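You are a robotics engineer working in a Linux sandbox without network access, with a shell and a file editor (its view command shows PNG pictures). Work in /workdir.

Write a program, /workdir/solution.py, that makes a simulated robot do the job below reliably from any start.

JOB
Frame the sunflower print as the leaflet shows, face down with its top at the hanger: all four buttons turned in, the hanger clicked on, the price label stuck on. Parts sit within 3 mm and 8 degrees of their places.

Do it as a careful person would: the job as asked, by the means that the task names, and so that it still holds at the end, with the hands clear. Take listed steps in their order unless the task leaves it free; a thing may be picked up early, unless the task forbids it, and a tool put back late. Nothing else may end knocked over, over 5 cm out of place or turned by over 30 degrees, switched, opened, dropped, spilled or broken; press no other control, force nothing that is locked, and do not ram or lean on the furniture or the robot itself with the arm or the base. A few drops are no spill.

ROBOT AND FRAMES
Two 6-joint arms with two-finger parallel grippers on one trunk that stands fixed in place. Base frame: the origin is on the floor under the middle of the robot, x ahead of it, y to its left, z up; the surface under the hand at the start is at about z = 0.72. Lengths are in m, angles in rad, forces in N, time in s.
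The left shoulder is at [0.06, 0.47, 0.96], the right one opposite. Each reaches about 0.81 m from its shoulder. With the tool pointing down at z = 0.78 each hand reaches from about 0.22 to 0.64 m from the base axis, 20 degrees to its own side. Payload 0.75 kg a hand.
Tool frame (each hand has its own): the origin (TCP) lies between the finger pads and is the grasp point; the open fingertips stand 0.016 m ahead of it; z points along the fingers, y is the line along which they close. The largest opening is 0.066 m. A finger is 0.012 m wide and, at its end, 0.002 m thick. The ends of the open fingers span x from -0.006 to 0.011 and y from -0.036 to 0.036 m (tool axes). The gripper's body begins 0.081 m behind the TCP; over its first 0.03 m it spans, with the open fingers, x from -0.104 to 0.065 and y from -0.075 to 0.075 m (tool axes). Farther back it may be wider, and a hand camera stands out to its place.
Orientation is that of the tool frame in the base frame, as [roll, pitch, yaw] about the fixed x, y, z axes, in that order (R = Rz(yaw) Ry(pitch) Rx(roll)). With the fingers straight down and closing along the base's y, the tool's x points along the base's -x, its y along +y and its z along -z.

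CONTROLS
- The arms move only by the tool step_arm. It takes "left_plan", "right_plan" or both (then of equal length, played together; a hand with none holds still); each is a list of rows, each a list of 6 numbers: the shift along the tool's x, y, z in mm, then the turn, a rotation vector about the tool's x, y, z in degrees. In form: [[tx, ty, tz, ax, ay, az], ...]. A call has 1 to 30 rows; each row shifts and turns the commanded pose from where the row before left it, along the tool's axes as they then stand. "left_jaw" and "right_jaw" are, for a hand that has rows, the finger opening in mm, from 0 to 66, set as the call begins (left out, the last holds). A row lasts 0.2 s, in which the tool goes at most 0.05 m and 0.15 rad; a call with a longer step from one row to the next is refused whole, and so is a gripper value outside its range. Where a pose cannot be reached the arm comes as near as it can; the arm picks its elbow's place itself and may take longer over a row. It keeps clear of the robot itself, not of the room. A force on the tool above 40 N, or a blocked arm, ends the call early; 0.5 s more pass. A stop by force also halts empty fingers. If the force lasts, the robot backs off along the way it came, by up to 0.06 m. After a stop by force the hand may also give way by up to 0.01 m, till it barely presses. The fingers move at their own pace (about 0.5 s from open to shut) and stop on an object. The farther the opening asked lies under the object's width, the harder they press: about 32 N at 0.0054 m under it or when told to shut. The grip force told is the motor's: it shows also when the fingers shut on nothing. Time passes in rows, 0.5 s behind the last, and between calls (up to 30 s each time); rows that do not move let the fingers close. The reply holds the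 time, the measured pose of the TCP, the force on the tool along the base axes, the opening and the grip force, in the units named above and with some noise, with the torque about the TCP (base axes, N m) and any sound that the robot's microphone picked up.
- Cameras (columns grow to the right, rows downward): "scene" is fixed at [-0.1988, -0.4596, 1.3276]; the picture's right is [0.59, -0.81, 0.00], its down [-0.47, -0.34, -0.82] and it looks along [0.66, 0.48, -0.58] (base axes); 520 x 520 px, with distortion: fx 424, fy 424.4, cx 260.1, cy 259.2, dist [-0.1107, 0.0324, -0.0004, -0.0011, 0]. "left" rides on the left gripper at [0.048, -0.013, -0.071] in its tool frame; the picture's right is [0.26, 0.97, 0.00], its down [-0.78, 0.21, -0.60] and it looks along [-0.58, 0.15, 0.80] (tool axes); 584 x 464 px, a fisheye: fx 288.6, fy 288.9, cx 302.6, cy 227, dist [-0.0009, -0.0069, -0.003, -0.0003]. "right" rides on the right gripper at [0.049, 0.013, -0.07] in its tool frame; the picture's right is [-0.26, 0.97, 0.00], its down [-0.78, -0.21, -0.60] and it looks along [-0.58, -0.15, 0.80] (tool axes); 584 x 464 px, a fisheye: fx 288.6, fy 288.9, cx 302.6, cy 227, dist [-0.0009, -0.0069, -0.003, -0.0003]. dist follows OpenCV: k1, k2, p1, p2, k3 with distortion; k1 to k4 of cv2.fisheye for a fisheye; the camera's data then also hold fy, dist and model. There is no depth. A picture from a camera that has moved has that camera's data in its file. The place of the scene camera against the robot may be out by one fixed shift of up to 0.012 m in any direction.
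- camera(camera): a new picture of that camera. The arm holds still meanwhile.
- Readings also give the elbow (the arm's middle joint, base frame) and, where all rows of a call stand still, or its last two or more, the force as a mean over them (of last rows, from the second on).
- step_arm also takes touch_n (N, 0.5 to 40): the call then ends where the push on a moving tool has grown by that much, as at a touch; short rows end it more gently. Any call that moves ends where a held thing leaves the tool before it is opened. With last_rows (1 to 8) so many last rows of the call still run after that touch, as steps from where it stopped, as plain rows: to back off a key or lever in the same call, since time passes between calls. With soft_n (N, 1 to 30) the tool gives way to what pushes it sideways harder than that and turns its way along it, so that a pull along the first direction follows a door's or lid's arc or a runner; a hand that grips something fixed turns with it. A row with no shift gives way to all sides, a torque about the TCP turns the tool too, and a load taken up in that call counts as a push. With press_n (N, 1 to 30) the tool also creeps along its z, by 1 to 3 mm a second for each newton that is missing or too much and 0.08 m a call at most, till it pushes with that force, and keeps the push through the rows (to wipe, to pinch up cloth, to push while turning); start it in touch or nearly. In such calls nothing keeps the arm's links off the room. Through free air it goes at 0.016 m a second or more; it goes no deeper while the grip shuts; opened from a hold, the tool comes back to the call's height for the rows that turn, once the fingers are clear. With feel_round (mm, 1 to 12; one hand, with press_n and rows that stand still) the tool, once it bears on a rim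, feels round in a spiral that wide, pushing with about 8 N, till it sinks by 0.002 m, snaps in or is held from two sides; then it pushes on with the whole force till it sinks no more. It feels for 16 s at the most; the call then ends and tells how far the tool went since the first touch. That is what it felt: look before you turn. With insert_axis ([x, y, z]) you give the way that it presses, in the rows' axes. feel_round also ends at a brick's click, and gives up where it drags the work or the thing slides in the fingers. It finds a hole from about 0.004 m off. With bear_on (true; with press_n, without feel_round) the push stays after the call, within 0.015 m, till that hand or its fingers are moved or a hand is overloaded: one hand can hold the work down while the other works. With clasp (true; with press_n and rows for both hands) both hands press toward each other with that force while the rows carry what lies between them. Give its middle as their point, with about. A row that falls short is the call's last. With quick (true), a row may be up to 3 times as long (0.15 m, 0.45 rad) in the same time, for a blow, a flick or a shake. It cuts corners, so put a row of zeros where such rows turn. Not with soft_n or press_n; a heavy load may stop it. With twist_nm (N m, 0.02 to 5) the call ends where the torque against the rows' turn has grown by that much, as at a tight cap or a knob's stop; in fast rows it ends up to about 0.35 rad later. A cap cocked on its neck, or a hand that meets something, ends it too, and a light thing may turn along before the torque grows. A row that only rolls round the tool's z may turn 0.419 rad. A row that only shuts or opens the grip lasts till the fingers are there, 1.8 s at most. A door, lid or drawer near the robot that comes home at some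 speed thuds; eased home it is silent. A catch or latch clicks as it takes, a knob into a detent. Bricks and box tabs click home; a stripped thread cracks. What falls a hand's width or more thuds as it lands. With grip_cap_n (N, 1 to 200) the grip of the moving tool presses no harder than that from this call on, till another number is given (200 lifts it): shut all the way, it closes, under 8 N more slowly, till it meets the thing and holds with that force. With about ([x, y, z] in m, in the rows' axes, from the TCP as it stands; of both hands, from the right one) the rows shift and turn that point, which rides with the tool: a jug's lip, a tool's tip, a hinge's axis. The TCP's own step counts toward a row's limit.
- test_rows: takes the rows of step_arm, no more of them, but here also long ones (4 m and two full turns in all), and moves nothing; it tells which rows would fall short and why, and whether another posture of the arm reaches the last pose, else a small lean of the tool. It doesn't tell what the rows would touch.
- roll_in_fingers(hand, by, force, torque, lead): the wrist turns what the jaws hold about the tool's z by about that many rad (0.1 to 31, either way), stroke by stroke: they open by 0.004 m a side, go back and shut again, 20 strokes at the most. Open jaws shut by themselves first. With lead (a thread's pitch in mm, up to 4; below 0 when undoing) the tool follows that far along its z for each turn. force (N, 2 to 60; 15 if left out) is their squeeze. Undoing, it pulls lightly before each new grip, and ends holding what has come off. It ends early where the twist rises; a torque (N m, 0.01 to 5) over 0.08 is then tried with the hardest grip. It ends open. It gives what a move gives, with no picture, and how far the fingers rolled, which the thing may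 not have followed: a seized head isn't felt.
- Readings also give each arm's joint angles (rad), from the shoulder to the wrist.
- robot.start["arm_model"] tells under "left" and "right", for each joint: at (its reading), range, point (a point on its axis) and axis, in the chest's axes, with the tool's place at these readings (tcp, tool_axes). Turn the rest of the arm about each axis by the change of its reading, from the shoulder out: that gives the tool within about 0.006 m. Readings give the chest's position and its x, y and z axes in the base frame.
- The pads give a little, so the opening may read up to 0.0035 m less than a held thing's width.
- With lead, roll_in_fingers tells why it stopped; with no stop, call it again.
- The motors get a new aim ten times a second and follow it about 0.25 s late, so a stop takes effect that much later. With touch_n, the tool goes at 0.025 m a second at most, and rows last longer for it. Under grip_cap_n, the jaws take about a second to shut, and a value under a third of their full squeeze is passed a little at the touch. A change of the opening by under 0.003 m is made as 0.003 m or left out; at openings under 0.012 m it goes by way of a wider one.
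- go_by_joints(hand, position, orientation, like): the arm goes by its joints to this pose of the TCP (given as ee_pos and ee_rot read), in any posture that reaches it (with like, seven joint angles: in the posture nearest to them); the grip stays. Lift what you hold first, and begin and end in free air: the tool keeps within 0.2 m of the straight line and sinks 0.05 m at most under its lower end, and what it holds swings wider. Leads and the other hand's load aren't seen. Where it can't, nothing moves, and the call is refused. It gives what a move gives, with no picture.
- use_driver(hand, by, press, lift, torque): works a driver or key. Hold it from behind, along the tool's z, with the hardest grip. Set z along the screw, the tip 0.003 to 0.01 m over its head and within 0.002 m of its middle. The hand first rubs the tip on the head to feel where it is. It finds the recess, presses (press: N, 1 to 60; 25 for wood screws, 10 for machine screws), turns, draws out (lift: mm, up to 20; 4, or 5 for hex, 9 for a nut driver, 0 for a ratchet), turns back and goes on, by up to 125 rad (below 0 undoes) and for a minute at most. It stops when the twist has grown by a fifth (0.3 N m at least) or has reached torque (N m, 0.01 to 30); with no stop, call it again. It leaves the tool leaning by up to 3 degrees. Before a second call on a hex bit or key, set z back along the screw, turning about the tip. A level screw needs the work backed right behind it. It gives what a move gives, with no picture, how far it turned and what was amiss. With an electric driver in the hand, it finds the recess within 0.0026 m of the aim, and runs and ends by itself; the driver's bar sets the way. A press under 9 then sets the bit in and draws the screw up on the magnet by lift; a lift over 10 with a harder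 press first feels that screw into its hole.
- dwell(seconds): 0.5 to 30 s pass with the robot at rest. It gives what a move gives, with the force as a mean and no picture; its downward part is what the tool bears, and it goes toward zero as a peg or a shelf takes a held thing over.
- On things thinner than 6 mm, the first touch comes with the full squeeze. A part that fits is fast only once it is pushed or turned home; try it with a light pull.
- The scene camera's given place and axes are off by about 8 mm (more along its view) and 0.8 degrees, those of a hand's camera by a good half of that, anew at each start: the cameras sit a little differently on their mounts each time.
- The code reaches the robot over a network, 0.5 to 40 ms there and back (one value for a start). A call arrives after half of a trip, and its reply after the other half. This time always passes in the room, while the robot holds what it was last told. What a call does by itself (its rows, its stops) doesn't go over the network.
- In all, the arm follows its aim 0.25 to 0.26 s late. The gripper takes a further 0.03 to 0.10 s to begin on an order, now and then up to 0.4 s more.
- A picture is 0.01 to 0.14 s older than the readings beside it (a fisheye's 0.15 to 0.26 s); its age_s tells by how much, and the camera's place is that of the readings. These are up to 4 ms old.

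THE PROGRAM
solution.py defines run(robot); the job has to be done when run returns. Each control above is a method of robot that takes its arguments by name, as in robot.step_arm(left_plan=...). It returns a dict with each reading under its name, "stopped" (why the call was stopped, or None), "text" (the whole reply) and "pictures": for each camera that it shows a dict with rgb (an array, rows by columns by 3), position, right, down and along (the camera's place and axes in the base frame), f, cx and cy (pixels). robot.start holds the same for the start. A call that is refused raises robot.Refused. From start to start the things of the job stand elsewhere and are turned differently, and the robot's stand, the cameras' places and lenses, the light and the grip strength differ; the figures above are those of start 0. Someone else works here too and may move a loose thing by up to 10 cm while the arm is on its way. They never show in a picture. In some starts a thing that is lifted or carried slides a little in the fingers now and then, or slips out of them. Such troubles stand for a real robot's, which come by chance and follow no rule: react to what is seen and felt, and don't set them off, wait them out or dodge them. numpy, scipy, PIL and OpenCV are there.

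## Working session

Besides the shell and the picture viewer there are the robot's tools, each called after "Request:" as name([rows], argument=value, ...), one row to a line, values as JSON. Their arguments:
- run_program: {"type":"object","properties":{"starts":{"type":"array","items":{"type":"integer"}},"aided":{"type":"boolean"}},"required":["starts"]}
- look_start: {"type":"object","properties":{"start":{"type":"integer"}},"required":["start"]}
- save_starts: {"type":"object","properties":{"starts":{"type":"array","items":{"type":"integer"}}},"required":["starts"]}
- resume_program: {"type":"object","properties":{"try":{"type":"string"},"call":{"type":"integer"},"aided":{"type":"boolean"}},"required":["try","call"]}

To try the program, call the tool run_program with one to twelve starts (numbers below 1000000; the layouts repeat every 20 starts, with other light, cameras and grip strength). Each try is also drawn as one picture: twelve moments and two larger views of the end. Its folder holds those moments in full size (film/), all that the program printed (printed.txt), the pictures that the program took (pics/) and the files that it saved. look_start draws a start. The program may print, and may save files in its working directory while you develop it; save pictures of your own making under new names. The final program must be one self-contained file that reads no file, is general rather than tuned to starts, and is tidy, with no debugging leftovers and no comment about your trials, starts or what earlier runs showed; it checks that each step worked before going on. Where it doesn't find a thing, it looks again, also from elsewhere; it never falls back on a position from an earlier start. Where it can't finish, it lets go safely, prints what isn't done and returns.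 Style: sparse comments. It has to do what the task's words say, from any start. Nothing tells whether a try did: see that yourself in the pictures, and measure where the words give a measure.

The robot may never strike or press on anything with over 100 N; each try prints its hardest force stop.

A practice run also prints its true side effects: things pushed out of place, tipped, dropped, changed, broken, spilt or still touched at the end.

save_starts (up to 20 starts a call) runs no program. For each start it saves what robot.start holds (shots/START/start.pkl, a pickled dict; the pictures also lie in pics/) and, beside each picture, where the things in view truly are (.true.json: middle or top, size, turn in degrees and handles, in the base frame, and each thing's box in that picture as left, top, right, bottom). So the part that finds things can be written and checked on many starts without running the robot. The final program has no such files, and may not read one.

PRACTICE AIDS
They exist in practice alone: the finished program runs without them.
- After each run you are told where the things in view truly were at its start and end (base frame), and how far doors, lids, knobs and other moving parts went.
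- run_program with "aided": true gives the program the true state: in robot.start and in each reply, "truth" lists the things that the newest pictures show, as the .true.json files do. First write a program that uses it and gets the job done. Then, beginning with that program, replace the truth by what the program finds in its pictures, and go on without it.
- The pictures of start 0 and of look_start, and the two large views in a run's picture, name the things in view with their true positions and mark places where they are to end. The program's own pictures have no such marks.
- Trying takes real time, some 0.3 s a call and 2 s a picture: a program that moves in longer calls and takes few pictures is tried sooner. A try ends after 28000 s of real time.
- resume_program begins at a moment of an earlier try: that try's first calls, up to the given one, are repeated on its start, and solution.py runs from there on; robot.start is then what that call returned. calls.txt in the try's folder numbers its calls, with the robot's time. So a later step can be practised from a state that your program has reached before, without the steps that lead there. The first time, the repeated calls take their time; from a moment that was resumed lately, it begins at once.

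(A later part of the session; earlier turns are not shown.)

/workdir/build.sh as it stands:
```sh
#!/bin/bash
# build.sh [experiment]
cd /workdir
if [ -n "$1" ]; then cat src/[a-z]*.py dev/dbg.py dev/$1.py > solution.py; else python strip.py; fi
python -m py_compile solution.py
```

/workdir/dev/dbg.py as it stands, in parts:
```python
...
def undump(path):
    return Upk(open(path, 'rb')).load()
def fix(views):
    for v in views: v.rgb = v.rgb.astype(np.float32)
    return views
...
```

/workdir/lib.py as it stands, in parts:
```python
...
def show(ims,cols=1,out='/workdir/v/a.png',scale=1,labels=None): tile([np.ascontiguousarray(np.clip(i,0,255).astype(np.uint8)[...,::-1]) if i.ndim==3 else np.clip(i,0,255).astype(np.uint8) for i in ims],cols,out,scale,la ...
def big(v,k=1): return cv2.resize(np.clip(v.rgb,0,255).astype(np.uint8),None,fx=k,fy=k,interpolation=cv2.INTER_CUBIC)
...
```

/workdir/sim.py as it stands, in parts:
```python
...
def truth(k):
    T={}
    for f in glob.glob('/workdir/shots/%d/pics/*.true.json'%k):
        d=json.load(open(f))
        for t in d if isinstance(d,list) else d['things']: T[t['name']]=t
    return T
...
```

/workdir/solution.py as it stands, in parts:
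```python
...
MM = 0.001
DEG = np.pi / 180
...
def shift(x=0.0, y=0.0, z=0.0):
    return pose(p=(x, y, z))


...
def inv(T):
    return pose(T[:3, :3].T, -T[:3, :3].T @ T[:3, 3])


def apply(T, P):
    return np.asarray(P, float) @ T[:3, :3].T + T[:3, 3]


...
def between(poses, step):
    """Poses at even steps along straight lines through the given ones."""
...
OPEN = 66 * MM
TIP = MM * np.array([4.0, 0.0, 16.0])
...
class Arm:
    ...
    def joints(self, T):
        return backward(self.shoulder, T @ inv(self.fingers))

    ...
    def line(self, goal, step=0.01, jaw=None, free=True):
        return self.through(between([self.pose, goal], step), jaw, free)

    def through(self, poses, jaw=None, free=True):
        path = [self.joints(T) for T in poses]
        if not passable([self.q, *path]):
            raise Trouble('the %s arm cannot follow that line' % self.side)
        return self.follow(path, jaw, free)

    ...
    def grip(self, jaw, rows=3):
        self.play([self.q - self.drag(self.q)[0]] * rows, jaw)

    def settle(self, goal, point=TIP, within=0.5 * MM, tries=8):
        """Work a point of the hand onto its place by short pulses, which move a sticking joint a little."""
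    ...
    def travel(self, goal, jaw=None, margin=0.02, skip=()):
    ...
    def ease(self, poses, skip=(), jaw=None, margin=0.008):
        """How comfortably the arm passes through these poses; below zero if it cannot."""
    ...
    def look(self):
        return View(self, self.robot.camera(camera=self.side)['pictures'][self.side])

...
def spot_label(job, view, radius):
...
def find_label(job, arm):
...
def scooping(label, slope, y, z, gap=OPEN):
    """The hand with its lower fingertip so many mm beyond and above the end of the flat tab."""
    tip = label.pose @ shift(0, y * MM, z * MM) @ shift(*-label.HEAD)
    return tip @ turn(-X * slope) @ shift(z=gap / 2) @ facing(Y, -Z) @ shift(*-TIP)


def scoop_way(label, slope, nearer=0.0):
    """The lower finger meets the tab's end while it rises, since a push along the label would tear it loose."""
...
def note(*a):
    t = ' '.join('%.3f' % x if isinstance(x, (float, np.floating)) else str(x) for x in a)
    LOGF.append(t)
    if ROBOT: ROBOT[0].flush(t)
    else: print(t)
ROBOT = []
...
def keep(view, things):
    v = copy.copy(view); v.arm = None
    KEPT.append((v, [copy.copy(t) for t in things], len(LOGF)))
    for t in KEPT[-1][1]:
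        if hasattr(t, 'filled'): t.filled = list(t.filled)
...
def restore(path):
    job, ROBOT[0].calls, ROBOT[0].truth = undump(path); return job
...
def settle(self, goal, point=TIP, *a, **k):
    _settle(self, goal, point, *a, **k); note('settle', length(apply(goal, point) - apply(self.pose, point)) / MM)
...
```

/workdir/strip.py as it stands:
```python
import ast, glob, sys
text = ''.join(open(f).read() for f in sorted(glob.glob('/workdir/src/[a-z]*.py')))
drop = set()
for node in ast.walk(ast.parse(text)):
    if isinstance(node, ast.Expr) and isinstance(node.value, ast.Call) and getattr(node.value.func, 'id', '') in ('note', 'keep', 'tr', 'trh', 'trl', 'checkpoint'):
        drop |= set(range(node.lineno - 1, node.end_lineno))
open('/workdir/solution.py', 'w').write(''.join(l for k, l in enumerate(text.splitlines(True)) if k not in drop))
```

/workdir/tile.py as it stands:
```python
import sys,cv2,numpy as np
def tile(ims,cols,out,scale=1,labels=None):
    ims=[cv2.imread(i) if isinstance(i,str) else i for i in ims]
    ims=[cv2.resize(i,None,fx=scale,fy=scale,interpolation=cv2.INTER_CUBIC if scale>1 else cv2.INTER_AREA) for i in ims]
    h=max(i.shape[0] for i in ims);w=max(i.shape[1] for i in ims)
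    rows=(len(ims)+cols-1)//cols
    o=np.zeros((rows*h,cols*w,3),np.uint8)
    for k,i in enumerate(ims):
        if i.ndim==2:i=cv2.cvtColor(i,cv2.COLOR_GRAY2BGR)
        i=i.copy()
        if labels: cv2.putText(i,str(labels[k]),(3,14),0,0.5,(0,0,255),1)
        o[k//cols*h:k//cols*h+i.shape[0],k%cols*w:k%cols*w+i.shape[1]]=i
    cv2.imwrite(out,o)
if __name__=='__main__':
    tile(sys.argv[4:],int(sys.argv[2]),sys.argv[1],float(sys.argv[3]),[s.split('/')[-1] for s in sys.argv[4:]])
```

View /workdir/v/a.png

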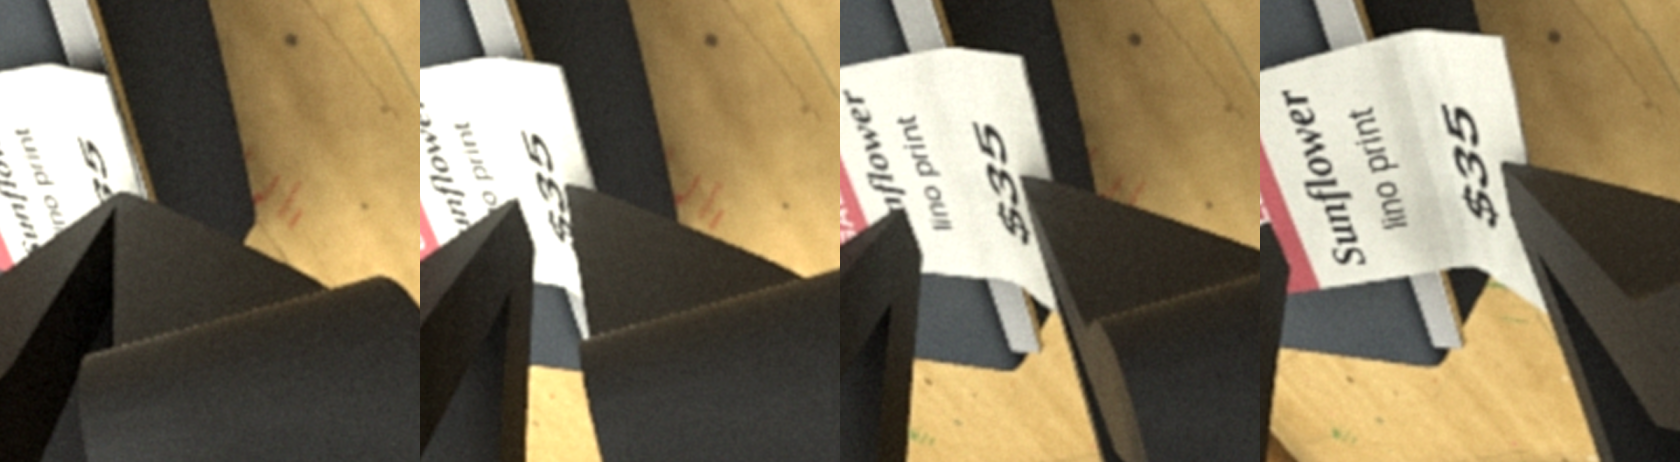

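```bash
cd /workdir && cat > dev/pin.py <<'EOF'
def scooped(job, arm):
    label, slopes = job.label, np.arange(64, 81, 2) * DEG
    slope = next((slope for slope in slopes if arm.ease(scoop_way(label, slope), [job.feeder], OPEN, -3 * MM) > 0), slopes[-1])
    arm.travel(arm.joints(scoop_way(label, slope)[0]), OPEN, 0.008)
    spot_label(job, arm.look(), 0.015)
    _, beside, start, *rise = scoop_way(label, slope, 0)
    arm.through(between([arm.pose, beside, start], 0.005))
    arm.settle(start, TIP + Y * OPEN / 2, MM)
    arm.through(between([start, *rise], 0.002), free=False)
    gaps = np.linspace(OPEN, 0, 7)
    for jaw, gap in zip(gaps, gaps[1:]):
        hold = scooping(label, slope, 24 - 15 * np.cos(slope), 15 * np.sin(slope), gap)
        arm.line(hold, jaw=jaw, free=False)
    return hold
def state():
    t = ROBOT[0].truth['price label']; return (round(t['centre'][0] * 1000), round(t['centre'][1] * 1000), round(t['foot_top_z'][1] * 1000), t['tilt'])
@experiment
def run(robot):
    job = restore('/workdir/runs/%s/step19.pkl' % RUN); arm = job.right
    find_label(job, arm)
    hold = scooped(job, arm)
    for dz in DEPTHS:
        goal = hold @ shift(z=dz * MM)
        arm.line(goal, free=False); arm.settle(goal, tries=3)
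        out = []
        for k in range(N):
            before = state(); arm.grip(0); shut = state()
            if k == 0: keep(arm.look(), [])
            arm.grip(0.011); out.append((before[2], shut[2:]))
            if state()[2] < before[2] - 2: break
        note('dz', dz, (apply(inv(hold) @ arm.pose, TIP) / MM).round(1), out, state())
        if len(out) < N: keep(arm.look(), []); break
EOF
./build.sh pin; echo "RUN, DEPTHS, N = '092_start209', (-4, -3, -2, -1, 0, 1, 2, 3, 4, 5, 6), 8" >> solution.py
```

```text
(no output)
```

Request:
resume_program(try="092_start209", call=419, aided=true)

```text
start 209: the program ran to its end; ended at 913 s after 42 calls; force stops 0; side effects: none; picture: runs/094_start209/film.png
truly, at the start (base frame, m): picture frame middle [0.379, -0.011, 0.728], turned -56.0 degrees; glass pane middle [0.441, 0.328, 0.802], turned -109.0 degrees; window mat middle [0.584, -0.29, 0.802], turned -83.0 degrees; sunflower print middle [0.581, 0.412, 0.802], turned -66.0 degrees; backing board middle [0.632, -0.136, 0.802], turned -102.0 degrees; price label middle [0.307, -0.269, 0.795], turned -114.0 degrees; picture hanger middle [0.283, 0.252, 0.725], turned -67.0 degrees; label feeder middle [0.349, -0.288, 0.757], turned -114.0 degrees; top turn button middle [0.337, -0.102, 0.741], turned to 0.0 degrees (shut 0.0, open 90.0); right turn button middle [0.411, -0.062, 0.741], turned to 0.0 degrees (shut 0.0, open 90.0); left turn button middle [0.347, 0.041, 0.741], turned to 0.0 degrees (shut 0.0, open 90.0); bottom turn button middle [0.439, 0.053, 0.741], turned to 0.0 degrees (shut 0.0, open 90.0); sheet holder middle [0.583, -0.29, 0.731], turned -83.0 degrees; hanger block middle [0.34, 0.34, 0.729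], turned -90.0 degrees; sheet holder middle [0.443, 0.327, 0.731], turned -109.0 degrees; sheet holder middle [0.632, -0.136, 0.731], turned -102.0 degrees
truly, at the end (base frame, m): picture frame middle [0.477, -0.005, 0.728], turned -89.0 degrees; glass pane middle [0.476, -0.004, 0.726], turned -89.0 degrees; window mat middle [0.476, -0.004, 0.729], turned -89.0 degrees; sunflower print middle [0.476, -0.004, 0.731], turned -89.0 degrees; backing board middle [0.476, -0.004, 0.733], turned -89.0 degrees; price label middle [0.315, -0.276, 0.796], turned -118.0 degrees; picture hanger middle [0.385, -0.006, 0.738], turned 91.0 degrees; label feeder middle [0.348, -0.287, 0.757], turned -113.0 degrees; top turn button middle [0.401, -0.047, 0.741], turned to 90.0 degrees (shut 0.0, open 90.0); hanger block middle [0.34, 0.34, 0.729], turned -90.0 degrees; right turn button middle [0.465, -0.056, 0.741], turned to 90.0 degrees (shut 0.0, open 90.0); sheet holder middle [0.442, 0.327, 0.731], turned -109.0 degrees; sheet holder middle [0.583, -0.29, 0.731], turned -82.0 degrees; sheet holder middle [0.617, -0.131, 0.731], turned -100.0 degrees; left turn button middle [0.488, 0.046, 0.741], turned to 90.0 degrees (shut 0.0, open 90.0); bottom turn button middle [0.553, 0.006, 0.741], turned to 90.0 degrees (shut 0.0, open 90.0)
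truly, parts that move: top turn button turns from 0 (shut) to 90 (open) degrees: 0 at the start, 0 to 90 on the way, 90 at the end; right turn button turns from 0 (shut) to 90 (open) degrees: 0 at the start, 0 to 90 on the way, 90 at the end; left turn button turns from 0 (shut) to 90 (open) degrees: 0 at the start, 0 to 90 on the way, 90 at the end; bottom turn button turns from 0 (shut) to 90 (open) degrees: 0 at the start, 0 to 90 on the way, 90 at the end
```

```bash
cd /workdir && grep "dz\|CRASH" runs/094_start209/notes.txt | cut -c1-260; rm -f v/a.png; python - <<'EOF'
from lib import *
K = undump('runs/094_start209/kept.pkl')[2:]
ims=[big(fix([v])[0],3)[80*3:240*3,230*3:350*3] for v,_,_ in K]
show(ims,6,scale=0.7)
EOF
```

```text
[453 907s] dz -4 [-1.3  6.3  9.5] [(815, (818, 0)), (815, (818, 0)), (815, (818, 0)), (815, (816, 13)), (813, (816, 12)), (813, (815, 11)), (813, (815, 10)), (812, (815, 10))] (307, -264, 813, 5)
[460 913s] dz -3 [ 2.6  0.2 12.6] [(812, (814, 9))] (315, -276, 797, 2)
```

View /workdir/v/a.png

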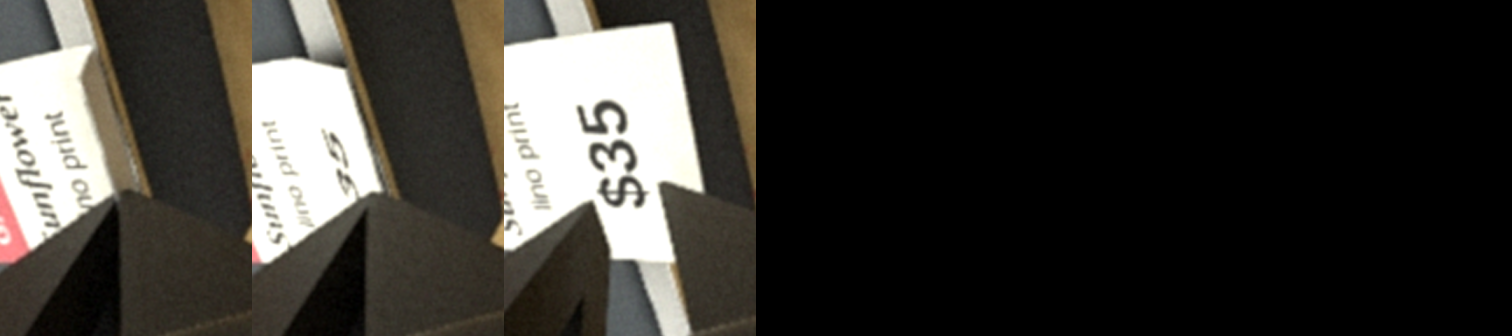

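```bash
cd /workdir && ls && wc -l src/*.py && cp -r src src_v6 && cat src/i_label.py
```

```text
__pycache__
build.sh
dev
devlib.py
ed.py
err13.pkl
fake.py
from.sh
kept.py
kl.py
lib.py
n.sh
notes.sh
pics
runs
shots
sim.py
solution.py
src
src_v1
src_v2
src_v3
src_v4
src_v5
start0
strip.py
sum.py
t1.py
t10.py
t11.py
t12.py
t13.py
t14.py
t15.py
t16.py
t17.py
t18.py
t19.py
t2.py
t20.py
t21.py
t22.py
t23.py
t24.py
t25.py
t26.py
t27.py
t28.py
t29.py
t3.py
t30.py
t31.py
t32.py
t33.py
t34.py
t35.py
t36.py
t37.py
t38.py
t39.py
t4.py
t40.py
t41.py
t42.py
t43.py
t44.py
t45.py
t46.py
t47.py
t48.py
t49.py
t5.py
t50.py
t51.py
t52.py
t53.py
t54.py
t55.py
t56.py
t57.py
t58.py
t59.py
t6.py
t60.py
t61.py
t62.py
t63.py
t64.py
t65.py
t66.py
t67.py
t68.py
t69.py
t7.py
t70.py
t8.py
t9.py
tile.py
truth.py
v
  134 src/a_geom.py
  341 src/b_arm.py
  269 src/c_vision.py
  286 src/d_things.py
  261 src/e_job.py
  305 src/f_sheets.py
   60 src/g_buttons.py
  202 src/h_hanger.py
  198 src/i_label.py
   87 src/z_run.py
 2143 total


# ---------------------------------------------------------------- the label

LAYING, DROOP = 45 * DEG, 6 * DEG
NEAR_ENOUGH, SPREADING = MM * np.linspace(1.6, 2.4, 5), MM * np.array([0.4, 0.45, 0])
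DANGLING = [4 * MM, 4 * MM, MM, 0.04, 0.015, 0.1]
ASKEW = [shift(y=y * MM) @ about(-Label.HEAD, X * angle * DEG) for angle in (0, 12) for y in (0, 6, -6, 12, -12)][1:]


def spot_label(job, view, radius):
    label, feeder = job.label, job.feeder
    score, T = search(feeder, [view], feeder.centre, radius, FACING, 3 * MM, 0.5)
    label.pose, label.held = T @ label.ON_FEEDER, False
    share = fit(label, [view], [0.01, 0.01, 0.003, 0.01, 0.01, 0.1], (10, 6, 4, 3, 2))
    note('label', score, share, label.centre, yaw_of(label.pose) / DEG)
    keep(view, [label])
    tr('price label')
    if score < 0.5 or share < 0.7:
        return False
    label.pose = flat(*label.centre[:2], yaw_of(label.pose), label.centre[2])
    feeder.stand(flat(*(label.pose @ inv(label.ON_FEEDER))[:2, 3], yaw_of(label.pose)))
    return True


def find_label(job, arm):
    before = job.feeder.pose
    for side, distance, lost in ((-130, 0.16, False), (-170, 0.24, False), (-100, 0.3, False), (-130, 0.2, True)):
        with suppress(Trouble):
            if lost:
                locate(job.feeder, look_around(arm))
            edge = apply(job.feeder.pose @ Label.ON_FEEDER, corners(60, 85, 0))
            arm.travel(arm.vantage(edge, side * DEG, 65 * DEG, distance), OPEN)
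            if spot_label(job, arm.look(), 0.12):
                return
    job.feeder.pose = before
    raise Trouble('the label was not found')


def scooping(label, slope, y, z, gap=OPEN):
    """The hand with its lower fingertip so many mm beyond and above the end of the flat tab."""
    tip = label.pose @ shift(0, y * MM, z * MM) @ shift(*-label.HEAD)
    return tip @ turn(-X * slope) @ shift(z=gap / 2) @ facing(Y, -Z) @ shift(*-TIP)


def scoop_way(label, slope, nearer=0.0):
    """The lower finger meets the tab's end while it rises, since a push along the label would tear it loose."""
    depth = min(14, OPEN / MM * np.cos(slope) - 2.5)
    first = nearer + depth / np.tan(slope) - 0.4 * (depth - 1) * (1 / np.tan(slope) + 0.17)
    level = first + 0.17 * (depth - 1)
    places = [(-3.5, 22), (-3.5, -3), (first, -depth), (level, -1), (level + 1.3, 5), (level + 4, 9.5), (level + 9, 12),
              (21 - 15 * np.cos(slope), 15 * np.sin(slope))]
    return [scooping(label, slope, *place) for place in places]


def overhangs(label, view):
    """Whether the table shows beside the tab."""
    beside = view.project(apply(label.pose, MM * np.array([(x, -30, 0) for x in (-40, -32, 32, 40)])))
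    note('beside', sample(view.colours()[2], beside))
    return sample(view.colours()[2], beside).min() < -0.25


def tab_raised(label, view):
    before = label.pose
    share = fit(label, [view], [2 * MM, 2 * MM, MM, 0.01, 0.01, 0.02], (6, 4, 3, 2))
    note('flat', share, change(before, label.pose) / MM)
    keep(view, [label])
    tr('price label')
    label.pose = before
    return share < 0.88


def take_label(job, arm):
    """Scoop the overhanging tab upright with the lower finger, pinch it and peel the label off."""
    label, slopes = job.label, np.arange(64, 81, 2) * DEG
    slope = next((slope for slope in slopes if arm.ease(scoop_way(label, slope), [job.feeder], OPEN, -3 * MM) > 0), slopes[-1])
    note('scoop', slope / DEG)
    for nearer in (0, 1.5, 3):
        arm.travel(arm.joints(scoop_way(label, slope)[0]), OPEN, 0.008)
        view = arm.look()
        if not spot_label(job, view, 0.015):
            raise Trouble('the label is no longer where it was')
        if not overhangs(label, view):
            raise Trouble('the label does not stand out from its feeder')
        _, beside, start, *rise = scoop_way(label, slope, nearer)
        arm.through(between([arm.pose, beside, start], 0.005))
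        arm.settle(start, TIP + Y * OPEN / 2, MM)
        arm.through(between([start, *rise], 0.002), free=False)
        if tab_raised(label, arm.look()):
            break
    else:
        raise Trouble('the tab of the label did not rise')
    gaps = np.linspace(OPEN, 0, 7)
    for jaw, gap in zip(gaps, gaps[1:]):
        hold = scooping(label, slope, 24 - 15 * np.cos(slope), 15 * np.sin(slope), gap)
        arm.line(hold, jaw=jaw, free=False)
    arm.grip(0)
    arm.load, arm.source, label.held = (label, inv(hold) @ label.pose @ label.tab(slope + DROOP)), hold, True
    arm.line(label.pose @ shift(0, 0.025, 0.075) @ inv(label.pose) @ hold, 0.005, free=False)
    note('label gap', arm.gap / MM)
    tr('price label')


def label_miss(job, arm):
    """How far the label lies from its place on the backing: along x and y, and turned."""
    frame, label, fits = job.frame, job.label, []
    view = check_frame(job, arm)
    for x, y in itertools.product((0, -6, 6), range(-18, 19, 6)):
        label.pose = frame.pose @ shift(x * MM, y * MM, frame.floor + 0.3 * MM)
        fits.append((fit(label, [view], [5 * MM, 5 * MM, 0.3 * MM, 0.01, 0.01, 0.1], (12, 8, 5, 3, 2)), label.pose))
    share, label.pose = max(fits, key=lambda option: option[0])
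    miss = change(frame.pose, label.pose)
    note('label miss', share, miss[:2] / MM, miss[5] / DEG)
    keep(view, [frame, label])
    trl()
    if share < 0.6:
        raise Trouble('the label does not lie on the backing')
    return miss[[0, 1, 5]]


def peel_back(job, arm, way):
    """Lift the label again by its tab, while the other hand leaves its post to hold the frame down."""
    other, post = arm.other, arm.other.q
    touch = turn(Z * 13 * DEG) @ turn(-Y * 45 * DEG) @ facing(-Z, -X)
    above, down = (job.frame.pose @ shift(-0.052, 0.04, z) @ touch @ shift(*-lowest(touch)) for z in (0.045, 0.006))
    other.travel(other.joints(above), 0, 0.005)
    other.line(down, 0.005, free=False)
    arm.through(way, free=False)
    other.line(above)
    other.travel(post, OPEN, 0.005)
    check_frame(job, other)


def lay_label(job, arm):
    """Set the label's far edge down, roll the rest down behind it and draw the finger out.
    While its tab is still held, a label that lies amiss is peeled up and laid again."""
    frame, label, other = job.frame, job.label, arm.other
    aim, across = MM * np.array([-1.5, -0.4, 0]), np.eye(4)

    def hand(height, raised=LAYING + DROOP):
        return (across @ frame.pose @ flat(*aim, frame.floor + height * MM) @ about(label.HEAD, -X * raised)
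                @ label.tab(LAYING + DROOP - raised) @ inv(arm.load[1]))

    arm.travel(arm.joints(hand(25)))
    above = apply(frame.pose, corners(104, 70, 16, 45))
    other.travel(other.vantage(above, yaw_of(frame.pose) + 130 * DEG, 85 * DEG, 0.16), OPEN)
    watch(job, arm, DANGLING, ASKEW)
    own = frame.pose
    check_frame(job, other)
    across = own @ inv(frame.pose)
    for enough in NEAR_ENOUGH:
        way = [hand(height) for height in (10, 8, 6, 4, 2, 0)]
        way += [hand(*step) for step in np.linspace((-2, LAYING + DROOP), (2, 0), 14)]
        back = way[::-1] + [hand(15), hand(20), hand(25)]
        arm.line(way[0], 0.004)
        arm.through(way, free=False)
        try:
            miss = label_miss(job, other) + SPREADING
            if length(miss[:2]) < enough and abs(miss[2]) < 5 * DEG:
                break
        except Trouble:
            peel_back(job, arm, back)
            raise
        peel_back(job, arm, back)
        aim -= miss * (1 if length(miss[:2]) > 4 * MM else 0.6)
    else:
        raise Trouble('the label did not come to lie in its place')
    checkpoint(job, 'label_laid')
    arm.load, label.held = None, False
    arm.grip(0.012)
    out = shift(*-0.02 * frame.pose[:3, 1]) @ way[-1]
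    arm.line(out, 0.003)
    arm.line(shift(z=0.05) @ out)
    label_miss(job, other)


def set_label(job):
    arm = job.right
    place_frame(job, HANGING, 40, 25)
    if not arm.load:
        arm.other.park()
        find_label(job, arm)
        take_label(job, arm)
        checkpoint(job, 'label_taken')
    lay_label(job, arm)


def press_label(job):
    dab(job, [np.array([0, y * MM, job.frame.floor]) for y in np.linspace(31.25, -31.25, 6)], 0.026, [10]).park()


def check_label(job):
    arm = job.right
    overlook(job, arm)
    miss = label_miss(job, arm)
    arm.park()
    if length(miss[:2]) > 3 * MM or abs(miss[2]) > 8 * DEG:
        raise Trouble('the label is stuck on %.0f mm and %.0f degrees off' % (length(miss[:2]) / MM, abs(miss[2]) / DEG))
```

```bash
cd /workdir && cat src/z_run.py src/e_job.py && grep -n "class Label" -A45 src/d_things.py
```

```text
# ---------------------------------------------------------------- the whole job

def attempt(job, step, *things):
    """Do a step. If it goes wrong, draw back, look where the frame is now, and do it again."""
    for tries_left in (3, 2, 1, 0):
        try:
            return step(job, *things)
        except (Trouble, ValueError, IndexError, np.linalg.LinAlgError) as trouble:
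            note('TROUBLE', step.__name__, trouble, '' if isinstance(trouble, Trouble) else traceback.format_exc())
            if not tries_left:
                raise Trouble(trouble) from trouble
            print('Trying again, since %s.' % trouble)
        withdraw(job)
        if job.frame.known:
            with suppress(Trouble):
                find_frame(job, job.empty_hands[0])
            withdraw(job)


def look_over(job):
    """Look at the finished frame with each camera, and see to any button that does not show as turned in."""
    frame, hanger, doubtful, hung = job.frame, job.hanger, list(job.buttons), False
    for arm in job.arms:
        view = find_frame(job, arm)
        arm.park()
        hanger.pose = frame.pose @ SEAT
        hung |= fit(hanger, [view], np.repeat([MM, 0.02], 3)) > 0.3
        note('hung', hung, fit(hanger, [view], np.repeat([MM, 0.02], 3)))
        for button in doubtful[:]:
            with suppress(Trouble):
                if button_angle(frame, button, view) > ENOUGH - 2 * DEG:
                    doubtful.remove(button)
    for button in doubtful:
        turn_button(job, button)
    if not hung:
        raise Trouble('the hanger is not seen on the frame')


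def let_go(job):
    """Lower whatever is held until it rests, open the fingers and take the hands aside."""
    for arm in job.arms:
        if arm.load:
            with suppress(Trouble):
                thing, grip = arm.load
                if thing in job.sheets:
                    arm.travel(arm.joints(job.frame.pose @ laying(job.frame, thing, offset=Z * 0.035) @ inv(grip)))
                    arm.line(shift(z=-0.032) @ arm.pose, free=False)
                    let_down(job, arm)
                elif thing is job.hanger:
                    lay_hanger(job, arm, thing.home)
                else:
                    arm.travel(arm.joints(shift(z=0.03) @ arm.source))
                    arm.line(arm.source, free=False)
            arm.load = None
    withdraw(job)


def agenda(job):
    """The steps in their order: what each is part of, what does it, and what that is given."""
    steps = [('finding the parts', survey), ('squaring the frame', place_frame, FILLING, 12, 5)]
    for sheet in job.sheets:
        laid = 'laying in the ' + sheet.name
        steps += [(laid, bring_sheet, sheet), (laid, seat_sheet, sheet), ('tidying up', put_back, sheet)]
    steps += [('turning in the ' + button.name, turn_button, button) for button in job.buttons]
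    steps += [('clicking on the hanger', step) for step in (set_hanger, click_hanger)]
    steps += [('sticking on the label', step) for step in (set_label, press_label, check_label)]
    return steps + [('the last check', look_over)]


def run(robot):
    job = Job(robot)
    steps = agenda(job)
    for k, (_, step, *things) in enumerate(steps):
        try:
            attempt(job, step, *things)
            checkpoint(job, 'step%d' % k)
        except Trouble as trouble:
            if step is put_back:
                print('Going on, though %s.' % trouble)
                withdraw(job)
                continue
            let_go(job)
            print('Stopped, since %s. Not done: %s.' % (trouble, ', '.join(dict.fromkeys(s[0] for s in steps[k:]))))
            return
    print('The print is framed.')


# ---------------------------------------------------------------- finding things and moving the frame

FILLING, HANGING = flat(0.405, 0, -90 * DEG), flat(0.48, -0.005, -90 * DEG)
FACING = np.arange(-150, -29, 6) * DEG
LOOSE = np.repeat([0.02, 0.1], 3)
SNUG = np.repeat([5 * MM, 0.02], 3)


class Job:
    def __init__(self, robot):
        self.frame = Frame()
        self.unseen = Thing('unseen part of the table', [block(150, 900, -600, 600, 0, 165),
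                                                        block(620, 900, -330, 350, 0, 275)], flat(0, 0, 0))
        self.sheets = [Sheet('glass pane', 2, (-1, 1, 0), glass_tint, laid=(-0.7, 1, 0)),
                       Sheet('window mat', 2, (-0.3, 0, 1), mat_tint, (68, 114)),
                       Print('sunflower print', 2, (-0.5, 0, 1), print_tint),
                       Sheet('backing board', 3, (0.6, -1, 0), backing_tint, laid=(0.8, -0.1, -0.7))]
        self.buttons = [Button('bottom', -10, 85.8, 180), Button('top', 41.8, -85.8, 0),
                        Button('right', 60.6, -12, 90), Button('left', -60.6, 12, -90)]
        self.hanger, self.label, self.feeder, self.leaflet = Hanger(), Label(), Feeder(), Leaflet()
        things = [self.frame, self.unseen, self.hanger, self.feeder, self.leaflet, *self.sheets]
        things += [sheet.holder for sheet in self.sheets]
        self.left, self.right = self.arms = [Arm(robot, side, things) for side in ('left', 'right')]
        self.left.other, self.right.other = self.right, self.left

    @property
    def empty_hands(self):
        return [arm for arm in self.arms if not arm.load]


def best(options, what):
    """The option with the highest merit, which comes first in each; none will do whose merit is not above zero."""
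    merit, *choice = max(options, key=lambda option: option[0])
    note('best', what, merit)
    if merit <= 0:
        raise Trouble('the %s is out of reach' % what)
    return choice


def withdraw(job):
    """Back both hands out of the work, empty ones with open fingers, and take them aside."""
    for arm in job.arms:
        if arm.pose[2, 3] < TABLE + 0.2:
            with suppress(Trouble):
                if not arm.load:
                    arm.grip(min(arm.gap + 0.015, OPEN))
                arm.line(shift(z=0.03) @ arm.pose @ shift(z=0 if arm.load else -0.02), free=False)
    for arm in job.arms:
        with suppress(Trouble):
            arm.park()


def sight_frame(frame, view, radius, yaws):
    """Measure the frame from one view; tells whether it was seen well enough for the calibration."""
    before = frame.pose
    score, frame.pose = search(frame, [view], frame.centre, radius, yaws, 4 * MM)
    share = fit(frame, [view], LOOSE, (12, 8, 5, 3, 2, 1.5))
    note('sight', view.arm.side, score, share, frame.centre)
    if score < 0.5 or share < 0.65 or not view.sees(view.project(apply(frame.pose, frame.PLATE))).any():
        frame.pose = before
    return frame.pose is not before


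def learn_arm(job, arm, sightings):
    """Look at the frame from many sides, to learn the arm's errors and where its fingers are. Returns the views."""
    frame, views, good = job.frame, [], 0
    for side, rise, roll in ((140, 65, 1), (95, 55, 2.4), (90, 75, 0), (175, 55, 0.8), (150, 75, -1),
                             (120, 60, 1.5), (160, 60, 0), (110, 70, 0.5)):
        arm.travel(arm.vantage(frame.centre, side * DEG * arm.sign, rise * DEG, 0.28, -roll * arm.sign), OPEN)
        views.append(arm.look())
        swing, radius = (8, 0.06) if good else (88, 0.2)
        if sight_frame(frame, views[-1], radius, yaw_of(frame.pose) + np.arange(-swing, swing + 1, 4) * DEG):
            sightings.append((arm, views[-1].raw, inv(views[-1].pose) @ frame.pose, frame.firmness))
            calibrate(job.arms, sightings, frame)
            good += 1
        if good == 5:
            break
    if good < 3:
        raise Trouble('the frame was not found')
    arm.outline = finger_mount(arm, views)
    if calibrate(job.arms, sightings, frame) > 9:
        raise Trouble('the frame did not keep its place while it was measured')
    return views


def look_around(arm):
    views = []
    for x, y, side, rise in ((0.5, 0.32, 175, 50), (0.55, 0.3, 140, 55), (0.34, 0.25, 170, 80)):
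        arm.travel(arm.vantage(np.array([x, y * arm.sign, 0.76]), side * DEG * arm.sign, rise * DEG, 0.3), OPEN)
        views.append(arm.look())
    arm.park()
    return views


def locate(thing, views):
    score, T = search(thing, views, (0.52, 0), (0.3, 0.5), FACING, 5 * MM)
    note('stock', thing.name, score, T[:2, 3], yaw_of(T) / DEG)
    thing.stand(T)


def plate_shows(frame, T, views):
    """How bright the hanger's plate would be in the views if the frame lay like that."""
    plate = apply(T, outline(corners(36, 6, frame.TOP, -91.6))[0])
    pixels = [view.project(plate) for view in views]
    return np.median(np.concatenate([sample(view.colours()[0], uv)[view.sees(uv)] for view, uv in zip(views, pixels)] + [[0]]))


def survey(job):
    """Calibrate both arms and find roughly where the upright things stand."""
    frame, views, sightings = job.frame, [], []
    frame.pose = flat(0.43, 0, -90 * DEG)
    for arm in job.arms:
        arm.forget()
        arm.sync()
    job.right.park()
    for arm in job.arms:
        views += learn_arm(job, arm, sightings) + look_around(arm)
    for view in views:
        view.place()
    for thing in (*job.sheets, job.feeder, job.leaflet):
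        locate(thing, views)
    frame.stand(max((frame.pose @ turn(Z * half) for half in (0, np.pi)), key=lambda T: plate_shows(frame, T, views)))
    job.unseen.known = False


def overlook(job, arm, margin=0.02):
    frame = job.frame
    arm.travel(arm.vantage(apply(frame.pose, outline(corners(151, 150, 16, 25), 0.02)[0]),
                           yaw_of(frame.pose) + (90 + 70 * arm.sign) * DEG, 68 * DEG, 0.18, margin=margin), OPEN)


def seek_frame(frame, view, radius, swing):
    yaws = yaw_of(frame.pose) + np.arange(-swing, swing + 1, 4) * DEG
    return search(frame, [view], frame.centre, radius, yaws, 3 * MM, 0.1)


def spot_frame(frame, view, radius=0.03, swing=20):
    """Measure the frame near where it was; tells whether it was seen."""
    before, fits = frame.pose, []
    score, found = seek_frame(frame, view, radius, swing)
    for frame.pose in (before, found):
        fits.append((fit(frame, [view], SNUG, (12, 8, 5, 3, 2, 1.5)), frame.pose))
    share, frame.pose = max(fits, key=lambda option: option[0])
    note('frame', score, [round(float(f[0]), 2) for f in fits], frame.centre / MM, yaw_of(frame.pose) / DEG)
    keep(view, [frame])
    if score < 0.55 or share < 0.3:
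        frame.pose = before
    return frame.pose is not before


def find_frame(job, arm):
    frame = job.frame
    for side, distance, radius, swing in ((160, 0.22, 0.05, 20), (140, 0.3, 0.14, 60), (100, 0.34, 0.2, 60)):
        edge = apply(frame.pose, outline(corners(151, 201, 16), 0.03)[0])
        arm.travel(arm.vantage(edge, side * DEG * arm.sign, 68 * DEG, distance), OPEN)
        view = arm.look()
        if spot_frame(frame, view, radius, swing):
            return view
    raise Trouble('the frame was not found')


def check_frame(job, arm):
    view = arm.look()
    if not spot_frame(job.frame, view):
        raise Trouble('the frame is no longer where it was')
    return view


def move_frame(job, goal):
    """Take the frame by a side rail and slide it to the goal."""
    frame, options = job.frame, []
    z = max(7.5, frame.floor / MM + 0.5)
    for arm, x, y, lean, half in itertools.product(job.empty_hands, (-63.5, 63.5), (-48, 48), (0, -20, 20), (1, -1)):
        hold = facing(heading(np.pi / 2, (lean - 90) * DEG), X * half, MM * np.array([x, y, z])) @ shift(*-TIP)
        poses = [shift(z=h) @ T @ hold for T in (frame.pose, goal) for h in (0.06, 0)]
        options.append((arm.ease(poses, [frame], 0.045, margin=0.004) * (1 - abs(lean) / 100), arm, hold))
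    arm, hold = best(options, frame.name)
    arm.other.park()
    arm.travel(arm.joints(shift(z=0.06) @ frame.pose @ hold), OPEN)
    check_frame(job, arm)
    for height in (0.022, 0):
        arm.line(shift(z=height) @ frame.pose @ hold, 0.008, 0.045)
        arm.settle(shift(z=height) @ frame.pose @ hold, within=MM, tries=5)
    arm.grip(0.015)
    if arm.gap > 0.018:
        arm.line(shift(z=2 * MM) @ goal @ hold, free=False)
        frame.pose = goal
    arm.grip(0.045)
    arm.line(shift(z=0.06) @ arm.pose)
    return arm


def slide(job, thing, spots, goal):
    """Slide a thing to the goal with both fingertips, set behind it or pressed on it at one of the spots.
    A spot's y points the way that the fingers push."""
    options = []
    for arm, (spot, merit), half, lean in itertools.product(job.empty_hands, spots, (1, -1), range(0, 51, 10)):
        touch = spot @ turn(X * lean * DEG) @ facing(-Z, X * half)
        touch = touch @ shift(*-lowest(touch))
        poses = [shift(z=h) @ T @ touch for T in (thing.pose, goal) for h in (0.04, 0)]
        options.append((arm.ease(poses, [thing], 0.056, margin=-4 * MM) * merit * (1 - lean / 70), arm, touch))
    arm, touch = best(options, thing.name)
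    arm.other.park()
    arm.travel(arm.joints(shift(z=0.04) @ thing.pose @ touch), OPEN)
    if thing is job.frame:
        check_frame(job, arm)
    start, down, there, away = (shift(z=h * MM) @ T @ touch for T, h in ((thing.pose, 6), (thing.pose, -7), (goal, -7), (goal, 40)))
    arm.line(start, jaw=0.056)
    arm.settle(start, within=1.5 * MM, tries=4)
    arm.through(between([start, down, there], 0.004), free=False)
    thing.pose = goal
    arm.line(away)
    return arm


def push_frame(job, goal):
    """Push the full frame, whose rails can no longer be gripped, from the side that faces away from the goal."""
    way = change(job.frame.pose, goal)
    sides = [turn(Z * k * np.pi / 2) @ shift(0, -out * MM, 16 * MM) for k, out in enumerate((109, 84, 109, 84))]
    side = max(sides, key=lambda T: T[:3, 1] @ way[:3])
    spot = side @ shift(x=0.022 * np.clip(way[5] / (10 * DEG), -1, 1))
    return slide(job, job.frame, [(spot, 1)], goal @ shift(*7 * MM * side[:3, 1]))


def place_frame(job, goal, off, turned):
    """Bring the frame to a working place, unless it is within so many mm and degrees of it."""
    frame = job.frame
    for _ in range(6):
        way = change(frame.pose, goal)
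        if length(way[:2]) < off * MM and abs(way[5]) < turned * DEG:
            return
        arm = push_frame(job, goal) if frame.filled == job.sheets else move_frame(job, goal)
        find_frame(job, arm)
        arm.park()
    raise Trouble('the frame did not come to its working place')


def dab(job, spots, jaw, forces):
    """Press on spots of the frame with both fingertips, which stand apart along its width."""
    frame, options = job.frame, []
    for arm, lean, half in itertools.product(job.arms, (0, 15, 25, 35, 45), (1, -1)):
        touch = turn(X * lean * DEG) @ facing(-Z, X * half)
        touch = touch @ shift(*-lowest(touch))
        poses = [frame.pose @ shift(*spot + Z * h) @ touch for spot in spots for h in (0.04, 0)]
        options.append((arm.ease(poses, [frame], jaw, margin=0) * (1 - lean / 50), arm, touch))
    arm, touch = best(options, 'spot to press')
    arm.other.park()
    arm.travel(arm.joints(frame.pose @ shift(*spots[0] + Z * 0.04) @ touch), OPEN)
    check_frame(job, arm)
    for spot in spots:
        above, down = (frame.pose @ shift(*spot + Z * h) @ touch for h in (8 * MM, -1.5 * MM))
        arm.line(above, 0.006, jaw)
        arm.settle(above, within=MM, tries=4)
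        arm.line(down, 0.003, free=False)
        arm.press(forces)
        note('dab', ROBOT[0].prev[arm.side + '_ft_force'], change(down, arm.pose)[:3] / MM, arm.snapped)
        arm.line(above, 0.004, free=False)
    arm.line(shift(z=0.035) @ above)
    return arm
268:class Label(Thing):
269-    """x across, y toward its red heading, z out of its face. Its lower third, the tab, bends when it is held."""
270-    SIZE = (50.0, 75.0)
271-    ON_FEEDER = shift(0, -45 * MM, 75.3 * MM)
272-    CREASE, HEAD = -12.5 * MM * Y, 37.5 * MM * Y
273-    contrast, least, held = (0.3, 0, 0.7), 50, False
274-
275-    def __init__(self):
276-        Thing.__init__(self, 'price label', [block(-25, 25, -37.5, 37.5, -0.2, -0.1)])
277-
278-    def tab(self, bend):
279-        return about(self.CREASE, -X * bend)
280-
281-    def edges(self, eye):
282-        band = strung(*MM * np.array([(25, 22.5, 0), (-25, 22.5, 0)]), 2 * MM)
283-        P, D = (np.concatenate(part) for part in zip(outline(corners(*self.SIZE, 0), 2 * MM), band))
284-        tab = P[:, 1] < self.CREASE[1] + 2 * MM
285-        clear = (unit(eye - P)[:, 2] > 0.3) & ~(tab & self.held)
286-        return P[clear], D[clear], np.ones(clear.sum())
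```

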